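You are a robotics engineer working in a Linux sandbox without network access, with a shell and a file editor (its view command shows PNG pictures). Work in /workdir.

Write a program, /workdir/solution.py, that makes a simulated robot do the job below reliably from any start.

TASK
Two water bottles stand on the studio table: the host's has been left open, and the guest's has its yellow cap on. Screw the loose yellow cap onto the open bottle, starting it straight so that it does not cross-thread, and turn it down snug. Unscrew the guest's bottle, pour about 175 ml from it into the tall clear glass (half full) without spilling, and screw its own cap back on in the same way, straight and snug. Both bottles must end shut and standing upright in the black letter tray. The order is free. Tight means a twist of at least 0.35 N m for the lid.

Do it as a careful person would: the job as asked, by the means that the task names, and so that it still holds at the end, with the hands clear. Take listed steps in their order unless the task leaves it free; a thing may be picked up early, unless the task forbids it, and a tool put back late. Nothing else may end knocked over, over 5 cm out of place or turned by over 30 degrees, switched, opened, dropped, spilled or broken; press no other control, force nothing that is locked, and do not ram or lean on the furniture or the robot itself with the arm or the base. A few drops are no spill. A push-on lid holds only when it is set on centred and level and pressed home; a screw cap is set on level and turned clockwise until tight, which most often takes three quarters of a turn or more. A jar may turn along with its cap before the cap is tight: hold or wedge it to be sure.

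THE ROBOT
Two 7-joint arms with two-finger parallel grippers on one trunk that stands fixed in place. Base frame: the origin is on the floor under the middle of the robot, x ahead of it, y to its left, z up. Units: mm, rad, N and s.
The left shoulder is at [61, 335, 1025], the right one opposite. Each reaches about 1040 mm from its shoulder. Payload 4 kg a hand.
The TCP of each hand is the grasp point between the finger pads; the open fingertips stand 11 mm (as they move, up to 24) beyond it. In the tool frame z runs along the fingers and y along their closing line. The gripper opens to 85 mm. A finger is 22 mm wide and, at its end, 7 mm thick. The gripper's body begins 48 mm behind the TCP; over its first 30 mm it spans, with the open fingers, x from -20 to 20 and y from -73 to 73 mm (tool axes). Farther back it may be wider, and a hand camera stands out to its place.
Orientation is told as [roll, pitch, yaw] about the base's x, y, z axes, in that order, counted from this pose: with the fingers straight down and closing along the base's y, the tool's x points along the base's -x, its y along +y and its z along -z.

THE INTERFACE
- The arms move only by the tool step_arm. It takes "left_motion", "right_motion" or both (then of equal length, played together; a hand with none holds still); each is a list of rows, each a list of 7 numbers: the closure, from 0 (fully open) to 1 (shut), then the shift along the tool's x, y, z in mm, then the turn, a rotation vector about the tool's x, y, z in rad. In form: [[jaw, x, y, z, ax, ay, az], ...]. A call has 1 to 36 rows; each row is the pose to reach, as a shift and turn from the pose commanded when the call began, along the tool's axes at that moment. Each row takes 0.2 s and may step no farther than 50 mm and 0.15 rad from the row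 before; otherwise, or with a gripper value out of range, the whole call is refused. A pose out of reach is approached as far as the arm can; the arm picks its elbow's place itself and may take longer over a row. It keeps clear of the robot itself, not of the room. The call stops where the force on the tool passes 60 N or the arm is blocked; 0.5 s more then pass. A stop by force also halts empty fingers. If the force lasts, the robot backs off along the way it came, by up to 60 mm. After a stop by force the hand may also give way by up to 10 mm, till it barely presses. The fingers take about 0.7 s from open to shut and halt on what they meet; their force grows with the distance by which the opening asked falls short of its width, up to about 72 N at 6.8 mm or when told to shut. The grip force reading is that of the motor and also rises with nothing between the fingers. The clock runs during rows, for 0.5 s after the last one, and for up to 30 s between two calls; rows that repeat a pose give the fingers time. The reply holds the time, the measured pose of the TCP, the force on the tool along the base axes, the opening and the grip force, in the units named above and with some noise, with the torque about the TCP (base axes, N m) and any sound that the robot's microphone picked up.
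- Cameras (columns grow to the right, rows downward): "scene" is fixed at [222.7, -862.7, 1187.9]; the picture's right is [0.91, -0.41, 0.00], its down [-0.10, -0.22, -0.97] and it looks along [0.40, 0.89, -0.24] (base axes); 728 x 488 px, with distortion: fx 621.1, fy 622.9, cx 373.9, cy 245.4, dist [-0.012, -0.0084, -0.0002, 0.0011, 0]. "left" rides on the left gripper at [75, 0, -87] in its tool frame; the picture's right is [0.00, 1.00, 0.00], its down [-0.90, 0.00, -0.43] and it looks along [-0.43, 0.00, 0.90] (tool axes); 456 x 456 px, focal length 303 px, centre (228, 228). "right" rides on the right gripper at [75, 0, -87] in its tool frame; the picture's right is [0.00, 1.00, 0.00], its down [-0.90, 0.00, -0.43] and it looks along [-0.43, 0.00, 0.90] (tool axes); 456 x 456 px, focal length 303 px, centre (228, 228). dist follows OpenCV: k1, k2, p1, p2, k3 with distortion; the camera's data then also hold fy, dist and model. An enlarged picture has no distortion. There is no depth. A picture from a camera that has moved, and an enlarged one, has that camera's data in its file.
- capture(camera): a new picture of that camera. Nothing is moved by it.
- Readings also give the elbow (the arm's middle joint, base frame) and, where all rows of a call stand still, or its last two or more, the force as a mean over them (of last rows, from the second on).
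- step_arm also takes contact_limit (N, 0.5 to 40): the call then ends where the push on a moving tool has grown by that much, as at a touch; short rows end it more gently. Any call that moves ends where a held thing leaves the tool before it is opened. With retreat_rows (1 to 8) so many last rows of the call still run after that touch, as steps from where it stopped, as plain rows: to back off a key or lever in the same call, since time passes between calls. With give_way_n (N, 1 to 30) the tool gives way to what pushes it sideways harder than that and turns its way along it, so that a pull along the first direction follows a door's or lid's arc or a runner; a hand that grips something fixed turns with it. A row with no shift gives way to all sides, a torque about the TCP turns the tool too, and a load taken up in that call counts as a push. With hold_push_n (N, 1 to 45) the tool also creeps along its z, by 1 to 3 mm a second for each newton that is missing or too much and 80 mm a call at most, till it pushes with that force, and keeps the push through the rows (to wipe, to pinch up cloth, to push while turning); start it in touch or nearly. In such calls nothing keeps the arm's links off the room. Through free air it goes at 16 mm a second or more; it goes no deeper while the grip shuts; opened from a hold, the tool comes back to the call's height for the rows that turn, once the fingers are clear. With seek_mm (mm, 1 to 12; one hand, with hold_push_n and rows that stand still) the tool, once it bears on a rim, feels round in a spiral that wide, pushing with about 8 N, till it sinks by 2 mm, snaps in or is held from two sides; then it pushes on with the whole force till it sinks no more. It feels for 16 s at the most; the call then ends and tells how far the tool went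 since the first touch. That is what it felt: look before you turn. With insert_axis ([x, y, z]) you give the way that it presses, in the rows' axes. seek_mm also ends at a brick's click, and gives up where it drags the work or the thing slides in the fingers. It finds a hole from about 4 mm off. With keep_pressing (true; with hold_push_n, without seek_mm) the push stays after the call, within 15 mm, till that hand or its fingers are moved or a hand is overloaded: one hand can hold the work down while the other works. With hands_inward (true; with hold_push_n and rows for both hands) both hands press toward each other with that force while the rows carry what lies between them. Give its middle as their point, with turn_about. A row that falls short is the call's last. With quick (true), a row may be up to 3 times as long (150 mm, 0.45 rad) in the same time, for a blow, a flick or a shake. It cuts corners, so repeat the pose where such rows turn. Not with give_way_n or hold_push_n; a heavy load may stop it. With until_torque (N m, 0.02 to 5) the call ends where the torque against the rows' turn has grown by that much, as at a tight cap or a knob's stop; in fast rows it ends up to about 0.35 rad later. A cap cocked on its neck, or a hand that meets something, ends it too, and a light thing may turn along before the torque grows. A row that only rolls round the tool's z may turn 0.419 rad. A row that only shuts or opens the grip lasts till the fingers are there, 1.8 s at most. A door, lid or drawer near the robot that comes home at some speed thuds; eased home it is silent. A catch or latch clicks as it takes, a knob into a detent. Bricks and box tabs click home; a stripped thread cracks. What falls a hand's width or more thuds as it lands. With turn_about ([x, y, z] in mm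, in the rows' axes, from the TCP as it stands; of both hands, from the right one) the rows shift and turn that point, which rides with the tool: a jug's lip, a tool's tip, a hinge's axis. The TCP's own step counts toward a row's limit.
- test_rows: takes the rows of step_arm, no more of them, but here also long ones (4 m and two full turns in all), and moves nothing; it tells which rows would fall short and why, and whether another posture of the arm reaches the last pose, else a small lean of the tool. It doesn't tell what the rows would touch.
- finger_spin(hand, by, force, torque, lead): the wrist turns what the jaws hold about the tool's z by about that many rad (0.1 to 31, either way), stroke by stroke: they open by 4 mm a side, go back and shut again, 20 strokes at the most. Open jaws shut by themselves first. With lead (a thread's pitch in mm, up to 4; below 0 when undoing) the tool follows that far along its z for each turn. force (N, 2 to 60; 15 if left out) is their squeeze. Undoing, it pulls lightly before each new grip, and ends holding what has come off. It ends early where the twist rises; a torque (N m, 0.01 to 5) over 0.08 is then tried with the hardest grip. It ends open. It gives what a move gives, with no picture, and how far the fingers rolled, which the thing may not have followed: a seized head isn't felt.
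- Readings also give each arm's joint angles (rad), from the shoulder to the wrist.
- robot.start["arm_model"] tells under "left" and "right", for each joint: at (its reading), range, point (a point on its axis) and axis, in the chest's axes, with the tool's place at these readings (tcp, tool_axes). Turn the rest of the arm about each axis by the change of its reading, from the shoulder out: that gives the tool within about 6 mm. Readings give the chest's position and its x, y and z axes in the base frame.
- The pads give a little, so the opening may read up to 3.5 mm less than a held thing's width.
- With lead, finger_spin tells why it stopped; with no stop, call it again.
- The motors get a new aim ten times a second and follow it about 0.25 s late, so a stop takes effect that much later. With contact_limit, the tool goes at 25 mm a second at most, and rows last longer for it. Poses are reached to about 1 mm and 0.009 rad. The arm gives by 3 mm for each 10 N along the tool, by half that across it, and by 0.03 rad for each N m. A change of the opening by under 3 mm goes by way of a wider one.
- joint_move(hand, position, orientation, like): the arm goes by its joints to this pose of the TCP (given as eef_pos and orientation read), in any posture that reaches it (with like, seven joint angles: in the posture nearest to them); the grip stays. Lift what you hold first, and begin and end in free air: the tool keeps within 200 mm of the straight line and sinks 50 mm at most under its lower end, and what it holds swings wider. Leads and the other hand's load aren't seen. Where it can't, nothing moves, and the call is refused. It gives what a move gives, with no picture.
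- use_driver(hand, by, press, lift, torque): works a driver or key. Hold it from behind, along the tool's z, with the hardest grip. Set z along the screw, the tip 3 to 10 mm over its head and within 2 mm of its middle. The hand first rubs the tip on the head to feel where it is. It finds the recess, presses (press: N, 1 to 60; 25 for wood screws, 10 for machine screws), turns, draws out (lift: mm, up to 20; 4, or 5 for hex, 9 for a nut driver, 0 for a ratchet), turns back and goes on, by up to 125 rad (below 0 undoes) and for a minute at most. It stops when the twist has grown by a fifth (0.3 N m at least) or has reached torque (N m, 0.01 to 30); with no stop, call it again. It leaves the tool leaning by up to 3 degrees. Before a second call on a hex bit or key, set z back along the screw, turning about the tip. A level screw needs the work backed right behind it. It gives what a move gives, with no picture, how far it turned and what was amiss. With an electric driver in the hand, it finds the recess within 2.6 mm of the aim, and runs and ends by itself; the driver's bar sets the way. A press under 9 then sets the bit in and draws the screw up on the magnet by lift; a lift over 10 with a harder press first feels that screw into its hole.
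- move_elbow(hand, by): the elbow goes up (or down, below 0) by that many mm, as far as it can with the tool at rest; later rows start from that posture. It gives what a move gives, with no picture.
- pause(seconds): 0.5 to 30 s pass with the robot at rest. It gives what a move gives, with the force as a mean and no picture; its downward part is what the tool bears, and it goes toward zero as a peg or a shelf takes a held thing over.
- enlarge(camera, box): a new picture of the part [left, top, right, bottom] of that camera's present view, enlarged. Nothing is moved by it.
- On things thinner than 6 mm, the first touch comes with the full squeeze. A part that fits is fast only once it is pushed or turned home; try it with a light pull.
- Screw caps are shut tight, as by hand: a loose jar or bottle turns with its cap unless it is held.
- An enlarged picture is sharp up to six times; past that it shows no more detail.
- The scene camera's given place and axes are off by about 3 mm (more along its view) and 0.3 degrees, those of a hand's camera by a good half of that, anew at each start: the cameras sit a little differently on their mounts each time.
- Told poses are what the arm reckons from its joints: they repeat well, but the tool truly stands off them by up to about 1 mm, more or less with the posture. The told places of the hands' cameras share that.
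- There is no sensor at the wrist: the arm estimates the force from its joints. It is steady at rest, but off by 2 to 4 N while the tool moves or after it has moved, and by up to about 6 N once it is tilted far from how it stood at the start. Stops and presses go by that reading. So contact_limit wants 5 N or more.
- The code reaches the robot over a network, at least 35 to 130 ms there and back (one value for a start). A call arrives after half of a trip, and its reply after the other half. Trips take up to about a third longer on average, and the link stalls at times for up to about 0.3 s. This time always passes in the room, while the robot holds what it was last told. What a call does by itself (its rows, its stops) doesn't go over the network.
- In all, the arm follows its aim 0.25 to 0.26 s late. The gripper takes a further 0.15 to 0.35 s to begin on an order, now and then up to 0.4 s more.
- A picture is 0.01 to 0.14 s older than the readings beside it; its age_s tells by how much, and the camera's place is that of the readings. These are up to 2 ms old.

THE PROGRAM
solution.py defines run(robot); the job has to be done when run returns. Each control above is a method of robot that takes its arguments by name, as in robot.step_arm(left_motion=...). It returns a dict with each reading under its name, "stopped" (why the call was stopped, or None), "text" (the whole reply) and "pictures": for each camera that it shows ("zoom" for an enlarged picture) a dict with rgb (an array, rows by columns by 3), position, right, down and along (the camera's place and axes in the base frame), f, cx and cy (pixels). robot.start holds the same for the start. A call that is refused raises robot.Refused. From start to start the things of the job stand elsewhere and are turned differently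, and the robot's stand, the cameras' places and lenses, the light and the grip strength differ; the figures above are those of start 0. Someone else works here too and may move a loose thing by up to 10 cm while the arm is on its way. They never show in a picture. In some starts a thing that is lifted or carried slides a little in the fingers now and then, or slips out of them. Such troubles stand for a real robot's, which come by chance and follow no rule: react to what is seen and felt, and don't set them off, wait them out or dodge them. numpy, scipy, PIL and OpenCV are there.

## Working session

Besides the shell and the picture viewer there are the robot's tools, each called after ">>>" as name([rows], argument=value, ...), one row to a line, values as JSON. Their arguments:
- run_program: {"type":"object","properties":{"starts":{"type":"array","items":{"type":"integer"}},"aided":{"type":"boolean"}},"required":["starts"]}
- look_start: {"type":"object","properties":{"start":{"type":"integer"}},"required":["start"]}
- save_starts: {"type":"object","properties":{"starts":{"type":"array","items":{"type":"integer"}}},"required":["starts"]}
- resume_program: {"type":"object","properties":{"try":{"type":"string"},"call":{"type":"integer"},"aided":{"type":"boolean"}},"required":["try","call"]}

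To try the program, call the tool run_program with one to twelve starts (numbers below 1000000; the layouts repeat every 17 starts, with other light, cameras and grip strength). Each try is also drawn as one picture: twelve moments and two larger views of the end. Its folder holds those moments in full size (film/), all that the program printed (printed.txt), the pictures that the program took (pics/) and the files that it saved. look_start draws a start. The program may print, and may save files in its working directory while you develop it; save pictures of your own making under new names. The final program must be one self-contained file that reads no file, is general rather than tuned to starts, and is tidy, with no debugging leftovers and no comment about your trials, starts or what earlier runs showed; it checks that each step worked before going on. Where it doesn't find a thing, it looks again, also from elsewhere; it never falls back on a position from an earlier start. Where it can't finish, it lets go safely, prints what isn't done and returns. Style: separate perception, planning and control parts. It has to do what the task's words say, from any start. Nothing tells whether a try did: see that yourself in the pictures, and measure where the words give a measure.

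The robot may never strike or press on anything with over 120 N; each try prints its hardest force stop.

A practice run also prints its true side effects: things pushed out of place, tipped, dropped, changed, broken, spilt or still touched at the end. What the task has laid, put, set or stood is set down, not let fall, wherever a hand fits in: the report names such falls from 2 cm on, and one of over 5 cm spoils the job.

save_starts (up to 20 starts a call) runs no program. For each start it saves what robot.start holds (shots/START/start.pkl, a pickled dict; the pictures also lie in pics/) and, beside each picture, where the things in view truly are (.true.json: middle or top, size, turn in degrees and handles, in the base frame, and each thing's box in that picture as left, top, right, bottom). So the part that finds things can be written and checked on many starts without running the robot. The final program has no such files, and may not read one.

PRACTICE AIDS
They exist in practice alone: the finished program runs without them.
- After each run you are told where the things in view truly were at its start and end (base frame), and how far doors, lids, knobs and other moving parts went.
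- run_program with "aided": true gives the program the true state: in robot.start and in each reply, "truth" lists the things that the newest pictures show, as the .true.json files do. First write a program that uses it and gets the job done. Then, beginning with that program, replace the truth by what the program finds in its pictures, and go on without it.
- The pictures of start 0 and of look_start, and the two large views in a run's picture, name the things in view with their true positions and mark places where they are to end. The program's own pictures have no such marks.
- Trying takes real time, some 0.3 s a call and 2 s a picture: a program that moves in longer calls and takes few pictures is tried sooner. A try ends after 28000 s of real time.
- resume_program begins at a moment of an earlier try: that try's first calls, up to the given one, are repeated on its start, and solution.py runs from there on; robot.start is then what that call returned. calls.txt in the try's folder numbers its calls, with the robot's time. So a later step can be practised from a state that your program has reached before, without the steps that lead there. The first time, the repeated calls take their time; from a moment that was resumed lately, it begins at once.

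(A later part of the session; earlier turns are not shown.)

```bash
cd /workdir; cat src/p4*.py src/p5*.py
```

```text
# ---------------------------------------------------------------- planning

SHOULDERS = {"left": np.array([61.0, 335.0, 1025.0]), "right": np.array([61.0, -335.0, 1025.0])}
UPPER_ARM, FOREARM, HAND_LENGTH = 420.8, 314.3, 309.5
JOINT_LIMITS = np.array([3.05, 2.2, 3.05, 2.53, 3.05, 2.04, 3.05])

SAFE_HEIGHT = 1100.0
BODY_GRIP = 115.0       # TCP over the bottle's foot when the body is held
CAP_GRIP = 26.0         # TCP over the cap's lower edge when the cap is held
HOVER = 70.0            # how far above a grip from the top the hand looks
STAND_OFF = 75.0        # how far behind a grip from the side the hand looks
HOLD_PITCH = deg(12)
FINGERTIP = 24.0        # how far the nearly shut fingers reach beyond the TCP
LOW_CARRY = TABLE + 35
HIGH_CARRY = TABLE + TRAY_WALL + 22
POUR_CARRY = TABLE + GLASS_HEIGHT + 25
READY_TILT = deg(55)    # no water runs yet
MOST_TILT = deg(86)
ML_PER_MM = np.pi * GLASS_BORE ** 2 / 1000
POUR_LEVEL = GLASS_FLOOR + 175 / ML_PER_MM
# The tilt of a full bottle in degrees, and the level in the glass at which it stops running.
POUR_CURVE = np.array([(68, 13), (74, 25), (77, 35), (80, 51), (82, 64), (84, 81), (86, 100)])


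def side_frame(yaw, pitch):
    """Tool axes with the fingers toward `yaw` and `pitch` below level, the camera on top."""
    along = np.cos(pitch) * heading(yaw) - np.sin(pitch) * UP
    across = heading(yaw - np.pi / 2)
    return np.column_stack([np.cross(across, along), across, along])


def top_frame(yaw):
    return side_frame(yaw, np.pi / 2)


def upright(yaw):
    """Axes of an upright thing that share their y with a hand that heads toward `yaw`."""
    return turn(UP, yaw + np.pi)


def bearing(start, end):
    return float(np.arctan2(end[1] - start[1], end[0] - start[0]))


def wrap(angle):
    return (angle + np.pi) % (2 * np.pi) - np.pi


def posture(side, position, frame):
    """Joint angles that reach a pose with the elbow up."""
    arm = position - HAND_LENGTH * frame[:, 2] - SHOULDERS[side]
    swing = np.arctan2(arm[1], arm[0])
    bend = np.arccos(np.clip((arm @ arm - UPPER_ARM ** 2 - FOREARM ** 2)
                             / (2 * UPPER_ARM * FOREARM), -1, 1))
    lift = (np.arctan2(np.hypot(*arm[:2]), arm[2])
            - np.arctan2(FOREARM * np.sin(bend), UPPER_ARM + FOREARM * np.cos(bend)))
    wrist = (turn(UP, swing) @ turn([0, 1, 0], lift + bend)).T @ frame @ np.diag([-1, -1, 1])
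    twist, flex = np.arctan2(wrist[1, 2], wrist[0, 2]), np.arccos(np.clip(wrist[2, 2], -1, 1))
    roll = np.arctan2(wrist[2, 1], -wrist[2, 0])
    if abs(twist) > np.pi / 2 or (side == "left" and frame[2, 2] > -0.4):
        twist, flex, roll = wrap(twist + np.pi), -flex, wrap(roll + np.pi)
    sign = 1 if side == "left" else -1
    return np.array([-sign * swing, lift, 0, bend, sign * twist, flex, sign * roll])


def slack(side, poses):
    """The least room that any joint has left in any of the poses."""
    angles = np.array([posture(side, *pose) for pose in poses])
    return min((JOINT_LIMITS - np.abs(angles)).min(), angles[:, 3].min() - 0.2)


def room(points, radii, obstacles):
    """The least horizontal distance between some discs and the bottles or glass at `obstacles`."""
    if not len(obstacles):
        return np.inf
    apart = np.linalg.norm(np.asarray(points)[:, None, :2] - np.array(obstacles)[:, :2], axis=2)
    return float((apart.min(1) - radii).min()) - BOTTLE_RADIUS


def hand_room(grip, yaw, obstacles, stand_off=0.0):
    """Room round the left hand, wrist and forearm when they hold a bottle from the side."""
    back = np.arange(0, HAND_LENGTH + stand_off, 20)
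    hand = grip - back[:, None] * heading(yaw)
    inward = heading(bearing(hand[-1], SHOULDERS["left"]))
    forearm = hand[-1] + np.array([[40], [80], [120]]) * inward
    radii = np.append(np.where(back < 100 + stand_off, 72, 52), [50, 45, 35])
    return room(np.vstack([hand, forearm]), radii, obstacles)


def strain(joint_slack, free_room):
    """What a plan costs for coming near the joints' limits or other things; inf if it cannot go."""
    if joint_slack < 0.02 or free_room < 8:
        return np.inf
    return 4 * max(0, 1 - joint_slack / 0.3) ** 2 + 4 * max(0, 1 - free_room / 70) ** 2


def cheapest(options, what):
    cost, choice = min(options, key=lambda option: option[0], default=(np.inf, None))
    if cost == np.inf:
        raise Trouble(f"no way to {what}")
    return choice


def hold_poses(foot, yaw):
    """The left hand's poses above, before and round a bottle's body."""
    grip, frame = foot + BODY_GRIP * UP, side_frame(yaw, HOLD_PITCH)
    before = grip - STAND_OFF * heading(yaw) + 25 * UP
    return (at_height(before, SAFE_HEIGHT), frame), (before, frame), (grip, frame)


def hold_options(foot, obstacles):
    for yaw in deg(np.arange(-90, -19, 5)):
        poses = hold_poses(foot, yaw)
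        level = (at_height(poses[1][0], 960), poses[1][1])
        cost = strain(slack("left", (*poses, level)), hand_room(foot, yaw, obstacles, STAND_OFF))
        yield cost + 0.3 * abs(yaw - bearing(SHOULDERS["left"], foot)), yaw


def plan_hold(foot, obstacles):
    """The heading from which the left hand best holds a bottle."""
    return cheapest(hold_options(foot, obstacles), "hold the bottle")


def top_slack(side, foot, heights):
    frame = top_frame(bearing(SHOULDERS[side], foot))
    return slack(side, [(at_height(foot, z), frame) for z in heights])


def overhead(side, point, frame):
    """A pose at the safe height over a point; the hand leans outward if its reach asks for that."""
    axis = heading(bearing(SHOULDERS[side], point) - np.pi / 2)
    poses = [(at_height(point, SAFE_HEIGHT), turn(axis, lean) @ frame)
             for lean in deg([0, 10, 20, 30])]
    return next((pose for pose in poses if slack(side, [pose]) > 0.02), poses[0])


def plan_spot(tray, wish, obstacles, lying):
    """A place in the tray, near `wish`, where both hands can work on a bottle; and the heading."""
    options = []
    for x, y in product(range(-50, 51, 25), range(-100, 101, 25)):
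        foot = tray.place(x, y)
        cost = strain(top_slack("right", foot, (980, SAFE_HEIGHT)),
                      room([foot], 75, obstacles + lying))
        if cost < np.inf:
            hold, yaw = min(hold_options(foot, obstacles))
            options.append((cost + hold + gap((x, y), wish) / 60, (foot, yaw)))
    return cheapest(options, "work on the bottle in the tray")


def trace(corners, step):
    """Evenly spaced points along a line with corners."""
    corners = np.array(corners, float)
    ends = np.append(0, np.cumsum(np.linalg.norm(np.diff(corners, axis=0), axis=1)))
    along = np.linspace(0, ends[-1], int(ends[-1] / step) + 2)
    return np.column_stack([np.interp(along, ends, column) for column in corners.T])


def plan_route(start, goal, yaws, tray, obstacles, from_side):
    """Corners of the way of a bottle's foot: as low as it can be, and on the robot's side."""
    far = max(start[0], goal[0]) + 10
    vias = product(np.arange(far, tray.centre[0] - 180, -30),
                   np.arange(min(start[1], goal[1]) - 30, max(start[1], goal[1]) + 60, 30))
    walls, options = tray.walls(), []
    for via in [[], *([at_height(point, TABLE)] for point in vias)]:
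        corners = [at_height(point, TABLE) for point in (start, *via, goal)]
        points = trace(corners, 15)
        free, joints = room(points, BOTTLE_RADIUS, obstacles), 1.0
        if from_side:
            stages = list(zip(points, np.linspace(*yaws, len(points))))[::4]
            free = min(free, *(hand_room(point, yaw, obstacles) for point, yaw in stages))
            joints = slack("left", [hold_poses(at_height(point, HIGH_CARRY), yaw)[2]
                                    for point, yaw in stages])
        low = room(points, 0, walls) > 22
        length = sum(gap(a, b) for a, b in zip(corners, corners[1:]))
        options.append((strain(joints, free) + length / 100 + 2 * (not low),
                        [at_height(point, LOW_CARRY if low else HIGH_CARRY) for point in corners]))
    return cheapest(options, "carry the bottle")


def cap_pick_options(side, foot, tray, obstacles):
    ahead = bearing(SHOULDERS[side], foot)
    body = np.array([[0, 0, 0], [75, 0, 0], [-30, 0, 0], [0, 40, 0], [0, -40, 0]])
    fingers = np.array([[0, y, 0] for y in (-36, -18, 0, 18, 36)])
    for yaw in ahead + deg(np.arange(-150, 151, 15)):
        frame = turn(UP, yaw).T
        free = min(room(foot + body @ frame, np.array([46, 32, 32, 25, 25]), obstacles),
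                   room(foot + fingers @ frame, 12 - BOTTLE_RADIUS, tray.border()))
        yield strain(np.inf, free + 6) + 0.2 * abs(yaw - ahead), yaw


def plan_cap_pick(side, foot, tray, obstacles):
    """The heading at which a hand has most room round a cap that lies at `foot`."""
    return cheapest(cap_pick_options(side, foot, tray, obstacles), "reach the cap")


def plan_handover(tray, obstacles):
    """A place in the tray where the left hand can lay a cap for the right; and its heading."""
    options = []
    for x, y in product(range(-75, 76, 25), range(-125, 126, 25)):
        place = tray.place(x, y)
        joints = min(top_slack(side, place, [SAFE_HEIGHT]) for side in SHOULDERS)
        cost, yaw = min(cap_pick_options("left", place, tray, obstacles))
        options.append((cost + strain(joints, np.inf), (place, yaw)))
    return cheapest(options, "pass the cap to the right hand")


def plan_topple(foot, axis, tray, obstacles):
    """The way in which shut fingers push a cap over that stands on its edge."""
    def free(point):
        return min(room([point], 40, obstacles), room([point], 8 - BOTTLE_RADIUS, tray.border()))

    options = [(strain(np.inf, free(foot - 26 * way)), way) for way in (axis, -axis)]
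    return cheapest(options, "topple the cap")


def quarter_turn(centre, yaw, ends_flat):
    """Poses that roll a cap by a quarter turn round its `centre`, fingertips clear of the table."""
    held = np.array([-6.5 if ends_flat else 5.5, 0.0, FINGERTIP - 2.5])
    frames = [side_frame(yaw, pitch) for pitch in deg(np.linspace(125, 35, 16))]
    return [(centre - frame @ held, frame) for frame in frames]


def plan_turn_over(near, tray, obstacles):
    """The place and heading at which the right hand has most room to turn a cap over."""
    options = []
    for x, y, yaw in product((0, 25, 50), (0, -25, -50), deg(np.arange(70, 121, 10))):
        place = near + [x, y, 0]
        low = place + np.array([[-80], [0], [60], [120]]) * heading(yaw)
        free = min(room(low, 50, obstacles), room(low, 25 - BOTTLE_RADIUS, tray.walls()))
        cost = strain(slack("right", quarter_turn(place, yaw, True)), free)
        options.append((cost + gap(place, near) / 50, (place, yaw)))
    return cheapest(options, "turn the cap over")


def pour_pose(load, glass, yaw, tilt):
    """The hand's pose that tilts its bottle over the glass with the lip as low as is safe."""
    forward = heading(yaw + np.pi / 2)
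    profile = trace([(MOUTH_RADIUS, MOUTH_HEIGHT), (14, 211), (17, 196), (14, 188),
                     (BOTTLE_RADIUS, 128), (BOTTLE_RADIUS, 0)], 2)
    out, up = (profile - profile[0]).T
    angle = max(tilt, READY_TILT)
    ahead = 3 + out * np.cos(angle) + up * np.sin(angle)
    drop = out * np.sin(angle) - up * np.cos(angle)
    near_rim = np.minimum(ahead + GLASS_RADIUS + 7, 0) * 4
    lip_z = max((drop + near_rim).max() + TABLE + GLASS_HEIGHT + 9, drop.max() + HIGH_CARRY - 5)
    lip = load.foot + load.axes @ [0, -MOUTH_RADIUS, MOUTH_HEIGHT]

    def frame(angle):
        return turn(heading(yaw), -angle) @ upright(yaw) @ load.axes.T

    position = at_height(glass + 3 * forward, lip_z) - frame(angle) @ lip
    early = max(0.0, 1 - tilt / READY_TILT)
    position[2] += early * (POUR_CARRY - (frame(0) @ load.foot)[2] - position[2])
    return position, frame(tilt)


def flight_options(start, goal, obstacles):
    """Ways between two (foot, heading) stages for a bottle that is held high from the side."""
    for share, turned, out in product((0.5, 0.0, 1.0), (0.5, 0.0, 1.0), (0, 30, 60)):
        via = (start[0] + share * (goal[0] - start[0]) + [out, 0, 0],
               start[1] + turned * (goal[1] - start[1]))
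        stages = [(a[0] + k * (b[0] - a[0]), a[1] + k * (b[1] - a[1]))
                  for a, b in ((start, via), (via, goal)) for k in (0.2, 0.4, 0.6, 0.8, 1.0)]
        joints = slack("left", [hold_poses(*stage)[2] for stage in stages[:-1]])
        free = room([foot for foot, _ in stages], BOTTLE_RADIUS, obstacles)
        yield strain(joints, free) + out / 60 + abs(share - turned), (via, goal)


def plan_flight(start, goal, obstacles):
    return cheapest(flight_options(start, goal, obstacles), "carry the bottle across")


def plan_pour(load, glass, start, obstacles):
    """The stages that bring a bottle beside the glass; the last has the heading for the pour."""
    options = []
    for yaw in deg(np.arange(-115, -24, 5)):
        poses = [pour_pose(load, glass, yaw, tilt) for tilt in np.linspace(0, MOST_TILT, 7)]
        position, frame = poses[0]
        body = glass - np.array([[60], [120], [180]]) * heading(yaw + np.pi / 2)
        free = min(room(body, BOTTLE_RADIUS, obstacles), hand_room(position, yaw, obstacles))
        cost = strain(slack("left", poses), free) + abs(yaw - deg(-65))
        if cost < np.inf:
            ways = flight_options(start, (position + frame @ load.foot, yaw), obstacles)
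            options += [(cost + way, stages) for way, stages in ways]
    return cheapest(options, "pour")


def tilt_for(level):
    return deg(np.interp(level, *POUR_CURVE.T[::-1]))


def level_at(tilt):
    return np.interp(np.degrees(tilt), *POUR_CURVE.T)


def aim(position, target, above_axis=0.0):
    """A pose from which the hand's camera shows a target, that angle above its picture's middle."""
    yaw, pitch = bearing(position, target), 0.0
    for _ in range(3):
        eye = position + side_frame(yaw, pitch) @ CAMERA_PLACE
        pitch = np.arctan2(eye[2] - target[2], gap(eye, target)) - CAMERA_DIP + above_axis
    return position, side_frame(yaw, pitch)


def glass_watch_pose(glass, spot, tray):
    """Where the right hand watches the glass, past the cap that it holds and clear of the left."""
    x = min(glass[0] + 60, tray.centre[0] + 70)
    return aim(np.array([x, spot[1] - 210, SAFE_HEIGHT]), glass + GLASS_HEIGHT / 2 * UP, deg(14))


def lookouts(side):
    """Poses from which a hand's camera sees its half of the table; the later ones are spares."""
    sign = 1 if side == "left" else -1
    places = [(370, 130, -10, 55), (370, 420, 0, 55), (330, 280, 0, 45), (400, 620, 5, 55),
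              (480, 400, 0, 65), (480, 130, -10, 65)]
    return [(np.array([x, sign * y, 1190.0]), side_frame(sign * deg(yaw), deg(pitch)))
            for x, y, yaw, pitch in places]


def rest_pose(side, tray):
    """A pose out of the other hand's way; the right hand has the tray in view from there."""
    if side == "left":
        return np.array([330.0, 520.0, 1230.0]), side_frame(0, deg(55))
< truncated lines 326-335 >
...y([1, 0, 1])     # the tool's axes along which a held thing can slide
MOST_LEAN = deg(10)
REFERENCE = np.diag([-1.0, 1.0, -1.0])


@dataclass(eq=False)
class Thing:
    """A cap or a bottle, known by its yellow part, and where it last stood."""
    name: str
    shape: tuple
    foot: np.ndarray = None
    lost: bool = False          # it may have fallen since it was last gripped
    axis: np.ndarray = None     # how it lies, if it is a cap that has fallen


@dataclass
class Load:
    """How a held thing sits in the hand, in the tool's axes."""
    thing: Thing
    by_body: bool
    yaw: float                  # the hand's heading when it gripped
    foot: np.ndarray
    axes: np.ndarray
    misfit: np.ndarray = 0.0    # how far its yellow part looks off when it is in its place
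    slid: np.ndarray = 0.0
    lean: float = 0.0

    @property
    def shape(self):
        return OPEN_NECK if self.by_body else self.thing.shape

    def has_slid(self, distance):
        return np.linalg.norm(self.slid) > distance

    def follow(self, shift):
        """Take in a shift of the yellow part: a body slides lengthwise and swings in the grip."""
        self.slid = self.slid + shift
        if not self.by_body:
            self.foot = self.foot + shift
            return
        across, _, along = shift @ self.axes
        lever = shape_middle(OPEN_NECK) - BODY_GRIP
        lean = np.clip(self.lean + across / lever, -MOST_LEAN, MOST_LEAN)
        swing = turn(self.axes[:, 1], lean - self.lean)
        self.foot = swing @ (self.foot + along * self.axes[:, 2])
        self.axes, self.lean = swing @ self.axes, lean


def ease(rows):
    """Shares of a way that starts and ends slowly and is nowhere faster than one of `rows` rows."""
    count = int(rows * np.pi / 2) + 1
    return (1 - np.cos(np.pi * np.arange(1, count + 1) / count)) / 2


class Hand:
    """One arm with its gripper and camera."""

    def __init__(self, robot, side, readings):
        self.robot, self.side, self.readings = robot, side, readings
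        self.jaw = OPEN
        self.load = None
        self.at_rest = False
        self.eye = Eye(robot, self)

    def read(self, name):
        return np.array(self.readings[f"{self.side}_{name}"], float)

    @property
    def position(self):
        return self.read("eef_pos")

    @property
    def frame(self):
        return Rotation.from_euler("xyz", self.read("orientation")).as_matrix() @ REFERENCE

    @property
    def yaw(self):
        return wrap(bearing((0, 0), self.frame[:, 1]) + np.pi / 2)

    @property
    def sideways(self):
        return self.frame[2, 2] > -0.5

    # Moving

    def call(self, control, **arguments):
        """Use a control of the robot; returns why it stopped early, or None."""
        reply = getattr(self.robot, control)(**arguments)
        self.readings.update(reply)
        self.at_rest = control == "pause"
        if self.load and self.read("grip_force") < LEAST_GRIP:
            self.confirm_loss()
        return reply["stopped"]

    def confirm_loss(self):
        """Read a slack grip once more before the held thing is given up."""
        self.readings.update(self.robot.pause(seconds=0.5))
        if self.read("grip_force") < LEAST_GRIP:
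            thing = self.load.thing
            thing.foot, thing.lost, self.load = at_height(self.load_foot, TABLE), True, None
            raise Trouble(f"the {thing.name} slipped out of the {self.side} hand")

    def pause(self, seconds):
        self.call("pause", seconds=seconds)

    def settle(self):
        if not self.at_rest:
            self.pause(0.5)

    def play(self, poses, **options):
        """Pass through poses, one to a row; returns why the hand stopped early, or None."""
        position, frame = self.position, self.frame
        for first in range(0, len(poses), 36):
            rows, spin = [], np.zeros(3)
            for target, axes in poses[first:first + 36]:
                short = Rotation.from_matrix(frame.T @ axes).as_rotvec()
                long = short - 2 * np.pi * short / max(np.linalg.norm(short), 1e-9)
                spin = min(short, long, key=lambda way: np.linalg.norm(way - spin))
                rows.append([self.jaw, *(frame.T @ (target - position)).tolist(), *spin.tolist()])
            stopped = self.call("step_arm", **{f"{self.side}_motion": rows}, **options)
            if stopped:
                return stopped
            position, frame = target, axes
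        return None

    def check_arrival(self, position, stopped):
        if stopped or np.linalg.norm(self.position - position) > 8:
            raise Trouble(f"the {self.side} hand did not get through: {stopped or 'out of reach'}")

    def follow(self, poses):
        """Pass through poses, which has to bring the hand to the last one."""
        self.check_arrival(poses[-1][0], self.play(poses))

    def line(self, position, frame, step, eased=True):
        """Poses on the straight way to a pose."""
        start, axes = self.position, self.frame
        spin = Rotation.from_matrix(axes.T @ frame).as_rotvec()
        rows = max(np.linalg.norm(position - start) / step, np.linalg.norm(spin) / 0.14)
        shares = ease(rows) if eased else np.linspace(0, 1, int(rows) + 2)[1:]
        return [(start + share * (position - start), axes @ turn(spin, share)) for share in shares]

    def go(self, position, frame=None):
        frame = self.frame if frame is None else frame
        self.follow(self.line(position, frame, 25 if self.load else 45))

    def go_exactly(self, position, frame):
        for _ in range(3):
            self.go(position, frame)
            if gap(self.position, position) < 0.4:
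                return

    def try_swing(self, position, frame):
        angles = Rotation.from_matrix(frame @ REFERENCE).as_euler("xyz")
        try:
            stopped = self.call("joint_move", hand=self.side, position=position.tolist(),
                                orientation=angles.tolist(),
                                like=posture(self.side, position, frame).tolist())
        except self.robot.Refused:
            return False
        self.check_arrival(position, stopped)
        return True

    def swing(self, position, frame):
        """Go to a pose high above the table, if possible by the joints and with the elbow up."""
        if self.try_swing(position, frame):
            return
        between = at_height((self.position + position) / 2, SAFE_HEIGHT + 40)
        plain = side_frame(bearing(SHOULDERS[self.side], between), deg(75))
        if not (self.try_swing(between, plain) and self.try_swing(position, frame)):
            self.go(position, frame)

    def feel(self, position, frame=None, step=1.5, limit=6):
        """Move gently toward a pose; returns whether the hand met something on the way."""
        frame = self.frame if frame is None else frame
        return bool(self.play(self.line(position, frame, step, eased=False), contact_limit=limit))

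    def creep(self, position, frame):
        """Move to a pose beside or round a thing, where nothing should be met."""
        if self.feel(position, frame, 5, 9) and self.feel(position, frame, 2, 9):
            raise Trouble(f"the {self.side} hand met something on its way in")

    def roll_poses(self, angle, step, rise=0.0):
        """Poses that turn the hand anticlockwise, seen from above, about what it holds."""
        position, frame = self.position, self.frame
        pivot = self.load_foot if self.load else position
        turns = np.linspace(0, angle, int(abs(angle) / step) + 2)[1:]
        return [(pivot + turn(UP, a) @ (position - pivot) + rise * a * UP, turn(UP, a) @ frame)
                for a in turns]

    def withdraw(self):
        """Rise clear of everything, first opening and backing off if nothing is held."""
        if not self.load and self.sideways and self.position[2] < SAFE_HEIGHT - 20:
            self.release(OPEN)
            self.go(self.position - STAND_OFF * heading(self.yaw))
        elif not self.load and self.jaw > LOOSE_ON_CAP:
            self.release(LOOSE_ON_CAP)
        if self.position[2] < SAFE_HEIGHT - 5:
            straight = at_height(self.position, SAFE_HEIGHT), self.frame
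            self.go(*(straight if self.sideways else overhead(self.side, *straight)))

    # Gripping

    def set_jaw(self, jaw):
        if jaw != self.jaw:
            self.jaw = jaw
            self.play([(self.position, self.frame)])

    def release(self, jaw):
        self.load = None
        self.set_jaw(jaw)

    def take(self, thing, jaw):
        """Grip a thing that stands upright between the fingers."""
        self.set_jaw(jaw)
        self.pause(0.5)
        width, (least, most) = self.read("grip_width"), BODY_WIDTHS if self.sideways else CAP_WIDTHS
        if not least < width < most or self.read("grip_force") < 12:
            raise Trouble(f"the {self.side} hand did not get hold of the {thing.name}")
        foot, thing.lost = self.frame.T @ (thing.foot - self.position) * BETWEEN_PADS, False
        self.load = Load(thing, self.sideways, self.yaw, foot, self.frame.T @ upright(self.yaw))

    @property
    def load_foot(self):
        return self.position + self.frame @ self.load.foot

    @property
    def load_axis(self):
        return self.frame @ self.load.axes[:, 2]

    def sight_load(self):
        """How far the held thing's yellow part looks off its known place; a bottle's body gives."""
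        load, width = self.load, self.read("grip_width")
        squash = min(1.0, width / (2 * BOTTLE_RADIUS - 1)) if load.by_body else 1.0
        known = load.foot + load.misfit
        view = self.eye.close_in_hand(known + shape_middle(load.shape) * load.axes[:, 2], 64)
        seen = view and fit_held(view, load.shape, known, load.axes * [1, squash, 1])
        if seen is None:
            load.thing.lost = True
            raise Trouble(f"the {load.thing.name} is not to be seen in the {self.side} hand")
        return seen - known

    def learn_load(self):
        """See where a cap sits in the fingers, or how a bottle looks before it is lifted."""
        if self.load.shape is CAP:
            self.load.foot += self.sight_load() * BETWEEN_PADS
        else:
            self.load.misfit = self.sight_load()

    def check_load(self):
        """Look at the held thing and note how it has slid; returns whether it has."""
        load = self.load
        shift = self.sight_load() * BETWEEN_PADS
        doubt = 0.7 if load.shape is CAP else (3.0, 3.0, 6.0 if load.by_body else 3.0)
        if np.linalg.norm(shift / doubt) < 1:
            return False
        print(f"The {load.thing.name} has slid by {np.linalg.norm(shift):.1f} mm.")
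        load.follow(shift)
        return True

    # Carrying

    def pose_for(self, foot, yaw):
        """The pose that puts the held thing upright with its foot at `foot`."""
        frame = upright(yaw) @ self.load.axes.T
        return foot - frame @ self.load.foot, frame

    def carry(self, corners, yaw=None):
        """Take the held thing's foot along a line with corners, turning to `yaw` on the way."""
        points, start = trace([self.load_foot, *corners], 1), self.yaw
        change = 0.0 if yaw is None else wrap(yaw - start)
        if self.load_axis[2] < np.cos(deg(2)):
            self.go(*self.pose_for(points[0], start))
        self.follow([self.pose_for(points[round(share * (len(points) - 1))], start + share * change)
                     for share in ease(max(len(points) / 22, abs(change) / 0.1))])

    def fly(self, stages):
        for foot, yaw in stages:
            self.carry([foot], yaw)

    def set_down(self, foot):
        """Lower the held thing until it stands at `foot`."""
        self.carry([foot + 25 * UP])
        self.check_load()
        self.carry([foot + 7 * UP])
        for _ in range(3):
            touched = self.feel(*self.pose_for(foot - 9 * UP, self.yaw))
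            if touched and self.load_foot[2] < foot[2] + 5:
                self.load.thing.foot = at_height(self.load_foot, foot[2])
                return
        raise Trouble(f"the {self.load.thing.name} did not come to stand")

    def feel_down(self, floor):
        """Lower the held thing by touch alone, however it may hang, and let go of it."""
        goal = self.position + (floor - 9 - self.load_foot[2]) * UP
        if self.feel(goal, step=3):
            self.feel(goal, step=1)
        if self.load_foot[2] > floor + 45:
            raise Trouble(f"something is in the way of the {self.load.thing.name}")
        self.load.thing.foot = at_height(self.load_foot, floor)
        self.release(OPEN if self.sideways else ROUND_CAP)

    # Loose caps

    def grip_cap(self, cap):
        """Grip a cap that lies flat close under the open fingers."""
        self.creep(cap.foot + CAP_GRIP * UP, top_frame(self.yaw))
        self.take(cap, ON_CAP)

    def comes_free(self):
        """Raise the held cap a little; returns whether nothing has held it back."""
        return not self.feel(self.position + 14 * UP, limit=8)

    def raise_cap(self):
        if not self.comes_free():
            self.release(ROUND_CAP)
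            raise Trouble(f"the cap in the {self.side} hand is caught on something")

    def lay_cap(self, place, yaw):
        """Lay the held cap down; the fingers stay round it."""
        self.withdraw()
        self.swing(at_height(place, SAFE_HEIGHT), top_frame(yaw))
        self.carry([place + 25 * UP])
        self.feel_down(place[2])

    def move_cap(self, cap, place, yaw):
        self.grip_cap(cap)
        cap.lost = True
        self.raise_cap()
        self.lay_cap(place, yaw)

    def topple(self, cap, way):
        """Push a cap over that stands on its edge close under the fingers."""
        height = (FINGERTIP + CAP_RADIUS + 7) * UP
        self.set_jaw(SHUT)
        self.go(cap.foot - 26 * way + height + 20 * UP)
        self.creep(cap.foot - 26 * way + height, self.frame)
        self.feel(cap.foot + 3 * way + height, step=2)
        self.go(self.position + 30 * UP)
        cap.foot = cap.foot + 20 * way

    def roll_over(self, place):
        """Turn a cap over that lies between the open fingers: onto its edge, then flat again."""
        yaw = self.yaw
        for start, end in ((CAP_HEIGHT / 2, CAP_RADIUS), (CAP_RADIUS, CAP_HEIGHT / 2)):
            lying, raised, pressed = (quarter_turn(place + height * UP, yaw, end < start)
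                                      for height in (start, 32, end - 7))
            self.go(lying[0][0] + 4 * UP, lying[0][1])
            self.creep(*lying[0])
            self.set_jaw(ON_CAP)
            self.go(*raised[0])
            self.follow(raised[1:])
            if not self.feel(*pressed[-1]):
                raise Trouble("the cap did not come down on the table")
            self.set_jaw(LOOSE_ON_CAP)
            self.follow(quarter_turn(place + (end + 5) * UP, yaw, end < start)[:5:-1])
```

```bash
cd /workdir; sed -n 1,330p src/p6*.py
```

```text
SURVEY_AREA = ((250.0, -650.0), (880.0, 720.0))
THREAD_LEAD = 4.0 / (2 * np.pi)
HALF_ROLL = 2.6     # how far the right wrist rolls to either side
SNUG, TIGHT_ENOUGH = 0.56, 0.42     # N m: the twist aimed at, and the least that is accepted
ATTEMPTS = 10


class Job:
    """What is known of the table, and the steps of the job."""

    def __init__(self, robot):
        readings = dict(robot.start)
        self.mishaps = (Trouble, robot.Refused)
        self.left, self.right = (Hand(robot, side, readings) for side in ("left", "right"))
        self.host = Thing("host's bottle", OPEN_NECK)
        self.guest = Thing("guest's bottle", SHUT_NECK)
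        self.caps = {self.host: Thing("host's cap", CAP), self.guest: Thing("guest's cap", CAP)}
        self.tray = self.glass = self.cap_place = None
        self.served = self.calibrated = False
        self.snug = {self.guest}

    # Finding things

    def floor_at(self, point):
        return TRAY_FLOOR if self.tray and self.tray.contains(point) else TABLE

    def obstacles(self, *apart_from):
        standing = [b.foot for b in (self.host, self.guest) if b not in apart_from]
        return [foot for foot in (*standing, self.glass) if foot is not None]

    def in_tray(self, bottle):
        return self.tray.contains(bottle.foot, BOTTLE_RADIUS + 5)

    def rest(self, hand):
        pose = rest_pose(hand.side, self.tray)
        if np.linalg.norm(hand.position - pose[0]) > 10:
            hand.withdraw()
            hand.swing(*pose)

    def measure(self, hand, thing, place, is_new=False):
        """Note a thing's exact place if a hand sees it at about `place`; returns whether so."""
        place = at_height(place, self.floor_at(place))
        if thing.shape is CAP and thing.lost:
            # In the black tray nothing else is yellow, so a part of the outline will do there.
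            least_support = 0.4 if self.tray.contains(place) else 0.7
            foot, thing.axis = hand.eye.measure_fallen_cap(place, least_support) or (None, None)
        else:
            foot = hand.eye.measure(thing.shape, place, check_top=is_new)
        if foot is not None:
            thing.foot = at_height(foot, self.floor_at(foot))
        return foot is not None

    def spot(self, hand, thing, view=None):
        """Whether a hand sees a thing from where it is; it looks at the last place first."""
        if thing.foot is not None and self.measure(hand, thing, thing.foot):
            return True
        others = [b.foot for b in (self.host, self.guest) if b is not thing and b.foot is not None]
        places = yellow_candidates(view or hand.eye.wide(), thing.shape, others)
        if thing.foot is not None:
            places.sort(key=lambda place: gap(place, thing.foot))
        return any(self.measure(hand, thing, place, is_new=True) for place in places[:3])

    def look_round(self, thing):
        """Take both hands from lookout to lookout until one of them sees a thing."""
        self.put_back()
        hands = (self.left, self.right) if thing.foot[1] > 0 else (self.right, self.left)
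        for hand in hands:
            self.rest(hand)
        for hand in hands:
            for pose in lookouts(hand.side):
                hand.swing(*pose)
                if self.spot(hand, thing):
                    self.rest(hand)
                    return
            self.rest(hand)
        raise Trouble(f"the {thing.name} is nowhere to be seen")

    def home_in(self, hand, thing, pose_over):
        """Bring a hand over a thing until a look from there finds it where it was expected."""
        for _ in range(5):
            expected = thing.foot
            hand.swing(*pose_over(expected))
            if not self.spot(hand, thing):
                self.look_round(thing)
            elif gap(thing.foot, expected) < 12:
                return
            print(f"The {thing.name} is {gap(thing.foot, expected):.0f} mm from where it was.")
        raise Trouble(f"the {thing.name} does not stay in its place")

    def survey(self):
        """Find the bottles, the loose cap, the tray and the glass."""
        things, views = (self.host, self.guest, self.caps[self.host]), []
        for index in range(len(lookouts("left"))):
            for hand in (self.left, self.right):
                (hand.go if index else hand.swing)(*lookouts(hand.side)[index])
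                views.append(hand.eye.wide())
                for thing in things:
                    if thing.foot is None:
                        self.spot(hand, thing, views[-1])
            if index == 0:
                continue
            if self.tray is None:
                self.tray = locate_tray(views, *SURVEY_AREA, deg(np.arange(-45, 45.1, 1.5)))
            found = self.tray and all(thing.foot is not None for thing in things)
            if found and self.pick_glass(views):
                self.cap_place = self.caps[self.host].foot
                return
        raise Trouble("not everything that the job needs is in sight")

    def look_into(self, place, reach):
        """Let the empty left hand look down into what may be the glass; returns whether it is."""
        if place[1] < 100:
            self.rest(self.right)
        above = at_height(place - [70, 0, 0], SAFE_HEIGHT + 20)
        self.left.swing(*aim(above, place + GLASS_HEIGHT * UP))
        foot = self.left.eye.measure_glass(place, reach)
        if foot is not None:
            self.glass = foot
        return foot is not None

    def pick_glass(self, views):
        """Try the places that look most like the glass in some views."""
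        bottles = [self.host.foot, self.guest.foot]
        places = [foot for score, foot in glass_candidates(views, *SURVEY_AREA, 1.5)
                  if score > 0.15 and room([foot], 0, bottles) > 20
                  and not self.tray.contains(foot)]
        return any(self.look_into(place, 12) for place in places[:3])

    def find_glass(self):
        """Make sure of the glass's place with the empty left hand."""
        if self.look_into(self.glass, 25):
            return
        views = []
        for pose in lookouts("left"):
            self.left.swing(*pose)
            views.append(self.left.eye.wide())
            if len(views) > 1 and self.pick_glass(views):
                return
        raise Trouble("the glass is nowhere to be seen")

    def check_tray(self):
        """Let the resting right hand look at the tray again; returns whether it has been moved."""
        old = self.tray
        tray = locate_tray([self.right.eye.wide()], old.centre[:2] - 350, old.centre[:2] + 350,
                           old.yaw + deg(np.arange(-30, 30.1, 1.5)))
        if tray and (gap(tray.centre, old.centre) > 12 or abs(tray.yaw - old.yaw) > deg(4)):
            print("The tray has been moved.")
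            self.tray = tray
        return self.tray is not old

    # Holding and carrying bottles

    def hold(self, bottle):
        """Grip a standing bottle's body with the left hand."""
        hand = self.left
        hand.release(OPEN)
        self.home_in(hand, bottle,
                     lambda foot: hold_poses(foot, plan_hold(foot, self.obstacles(bottle)))[0])
        hand.go(*hold_poses(bottle.foot, hand.yaw)[1])
        self.close_on(bottle)

    def close_on(self, bottle):
        """Centre the open left hand on the bottle that stands before or in it, and grip."""
        hand = self.left
        if not self.measure(hand, bottle, bottle.foot):
            raise Trouble(f"the {bottle.name} is not in front of the left hand")
        hand.creep(*hold_poses(bottle.foot, hand.yaw)[2])
        hand.take(bottle, ON_BODY)
        hand.learn_load()

    def regrip(self, bottle):
        """Let a bottle that has just been set down find its own upright, and hold it again."""
        self.left.release(ROUND_BODY)
        self.left.pause(0.7)
        self.close_on(bottle)

    def hold_by_cap(self, bottle):
        """Grip a shut bottle's cap from above with the left hand."""
        hand, height = self.left, CAP_SEAT + CAP_GRIP - 2
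        hand.release(ROUND_CAP)
        self.home_in(hand, bottle, lambda foot: (at_height(foot, SAFE_HEIGHT - 20), top_frame(0)))
        hand.go(bottle.foot + (height + 35) * UP, top_frame(0))
        if not self.measure(hand, bottle, bottle.foot):
            raise Trouble(f"the {bottle.name} is not under the left hand")
        hand.creep(bottle.foot + height * UP, top_frame(0))
        hand.take(bottle, HARD_ON_CAP)
        hand.learn_load()

    def lift(self, bottle):
        """Raise the held bottle a little and see that it has come along."""
        hand = self.left
        hand.carry([at_height(hand.load_foot, LOW_CARRY)])
        hand.check_load()
        if hand.load.has_slid(14 if hand.load.by_body else 6):
            raise Trouble(f"the {bottle.name} is sliding out of the left hand")

    def carry_over(self, foot, yaw):
        """Bring the lifted bottle over a place, round or above whatever stands in the way."""
        hand, bottle = self.left, self.left.load.thing
        here, obstacles = hand.load_foot, self.obstacles(bottle)
        if here[2] > POUR_CARRY - 20:
            bottles = [place for place in obstacles if place is not self.glass]
            hand.fly(plan_flight((here, hand.yaw), (at_height(foot, POUR_CARRY), yaw), bottles))
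            return
        route = plan_route(here, foot, (hand.yaw, yaw), self.tray, obstacles, hand.load.by_body)
        if abs(route[0][2] - here[2]) > 10:
            hand.carry(route[:1])
        hand.carry(route[1:], yaw)

    def put_in_tray(self, bottle):
        """Carry the lifted bottle to a place in the tray where both hands can work on it."""
        hand, wish = self.left, (50, -100) if bottle is self.host else (0, 60)
        fallen = [cap.foot for cap in self.caps.values() if cap.lost]
        for _ in range(3):
            foot, yaw = plan_spot(self.tray, wish, self.obstacles(bottle), fallen)
            self.carry_over(foot, yaw if hand.load.by_body else hand.yaw)
            if not self.check_tray():
                hand.set_down(foot)
                return
        raise Trouble("the tray does not stay in its place")

    def hold_in_tray(self, bottle):
        """End with the bottle standing in the tray and the left hand round it."""
        hand = self.left
        if hand.load:
            return
        self.rest(self.right)
        self.check_tray()
        if bottle.lost:
            self.look_round(bottle)
        by_cap = top_slack("left", bottle.foot, (980, SAFE_HEIGHT - 20)) > 0.1
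        if not self.in_tray(bottle) and bottle.shape is SHUT_NECK and by_cap:
            self.find_glass()
            self.hold_by_cap(bottle)
            self.lift(bottle)
            self.put_in_tray(bottle)
            hand.release(ROUND_CAP)
            hand.withdraw()
        if bottle is self.guest:
            self.find_glass()
        self.hold(bottle)
        if not self.in_tray(bottle):
            self.lift(bottle)
            self.put_in_tray(bottle)
            self.regrip(bottle)

    def put_back(self):
        """Stand what the left hand holds where it last stood, and let go."""
        hand = self.left
        if hand.load:
            foot = hand.load.thing.foot
            if gap(hand.load_foot, foot) > 25:
                self.carry_over(foot, hand.load.yaw)
            hand.feel_down(foot[2])
        hand.withdraw()

    # Caps

    def sight_neck(self, bottle):
        """Where a bottle's foot seems to be when the right hand looks at its neck from above."""
        foot = self.right.eye.measure(bottle.shape, bottle.foot)
        if foot is None:
            raise Trouble(f"the neck of the {bottle.name} cannot be made out")
        return foot

    def measure_neck(self, bottle):
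        """Note where a bottle stands; a squeezed neck looks farther off than it is."""
        foot, floor = self.sight_neck(bottle), bottle.foot[2]
        sight = foot + shape_middle(bottle.shape) * UP - self.right.eye.position
        bottle.foot = at_height(foot + sight * max(floor - foot[2], 0) / sight[2], floor)

    def calibrate(self, bottle):
        """Find where the right camera sits, from two looks at a neck with the wrist rolled."""
        hand = self.right
        first, first_frame = self.sight_neck(bottle), hand.frame
        hand.follow(hand.roll_poses(-HALF_ROLL, 0.14))
        second = self.sight_neck(bottle)
        error = np.linalg.solve((first_frame - hand.frame)[:2, :2], (first - second)[:2])
        if np.linalg.norm(error) > 6:
            raise Trouble(f"two looks at the {bottle.name} do not agree")
        hand.eye.place -= [*error, bottle.foot[2] - (first[2] + second[2]) / 2]
        self.calibrated = True

    def come_over(self, hand, cap):
        """Bring an open hand close above a lying cap and measure the cap from there."""
        def pose_over(foot):
            yaw = plan_cap_pick(hand.side, foot, self.tray, self.obstacles())
            return overhead(hand.side, foot, top_frame(yaw))

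        hand.release(ROUND_CAP)
        self.home_in(hand, cap, pose_over)
        hand.go(cap.foot + (CAP_GRIP + 45) * UP, top_frame(hand.yaw))
        if not self.measure(hand, cap, cap.foot):
            raise Trouble(f"the {cap.name} is not under the {hand.side} hand")

    def put_cap_aside(self):
        """Lay a cap that the right hand still holds where the loose cap lay."""
        hand, place = self.right, self.cap_place
        if hand.load:
            hand.lay_cap(place, plan_cap_pick(hand.side, place, self.tray, self.obstacles()))
            hand.withdraw()

    def make_room(self, hand, cap):
        """Move the bottle away that keeps a hand from a fallen cap, if one does."""
        bottle = min((self.host, self.guest), key=lambda bottle: gap(bottle.foot, cap.foot))
        cost, _ = min(cap_pick_options(hand.side, cap.foot, self.tray, self.obstacles()))
        if cost == np.inf and gap(bottle.foot, cap.foot) < 115:
            self.hold(bottle)
            self.lift(bottle)
            self.put_in_tray(bottle)
            self.put_back()
            self.rest(self.left)

    def retrieve(self, cap):
        """Find a fallen cap and get it to lie upright, with the right hand close above it."""
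        self.put_back()
        for _ in range(5):
            self.rest(self.left)
            self.rest(self.right)
            if not self.spot(self.right, cap):
                self.look_round(cap)
            hand = self.right if top_slack("right", cap.foot, [TABLE + 100]) > 0.1 else self.left
            self.make_room(hand, cap)
            self.come_over(hand, cap)
            if abs(cap.axis[2]) < 0.5:
                hand.topple(cap, plan_topple(cap.foot, cap.axis, self.tray, self.obstacles()))
            elif hand is self.left:
                hand.move_cap(cap, *plan_handover(self.tray, self.obstacles()))
```

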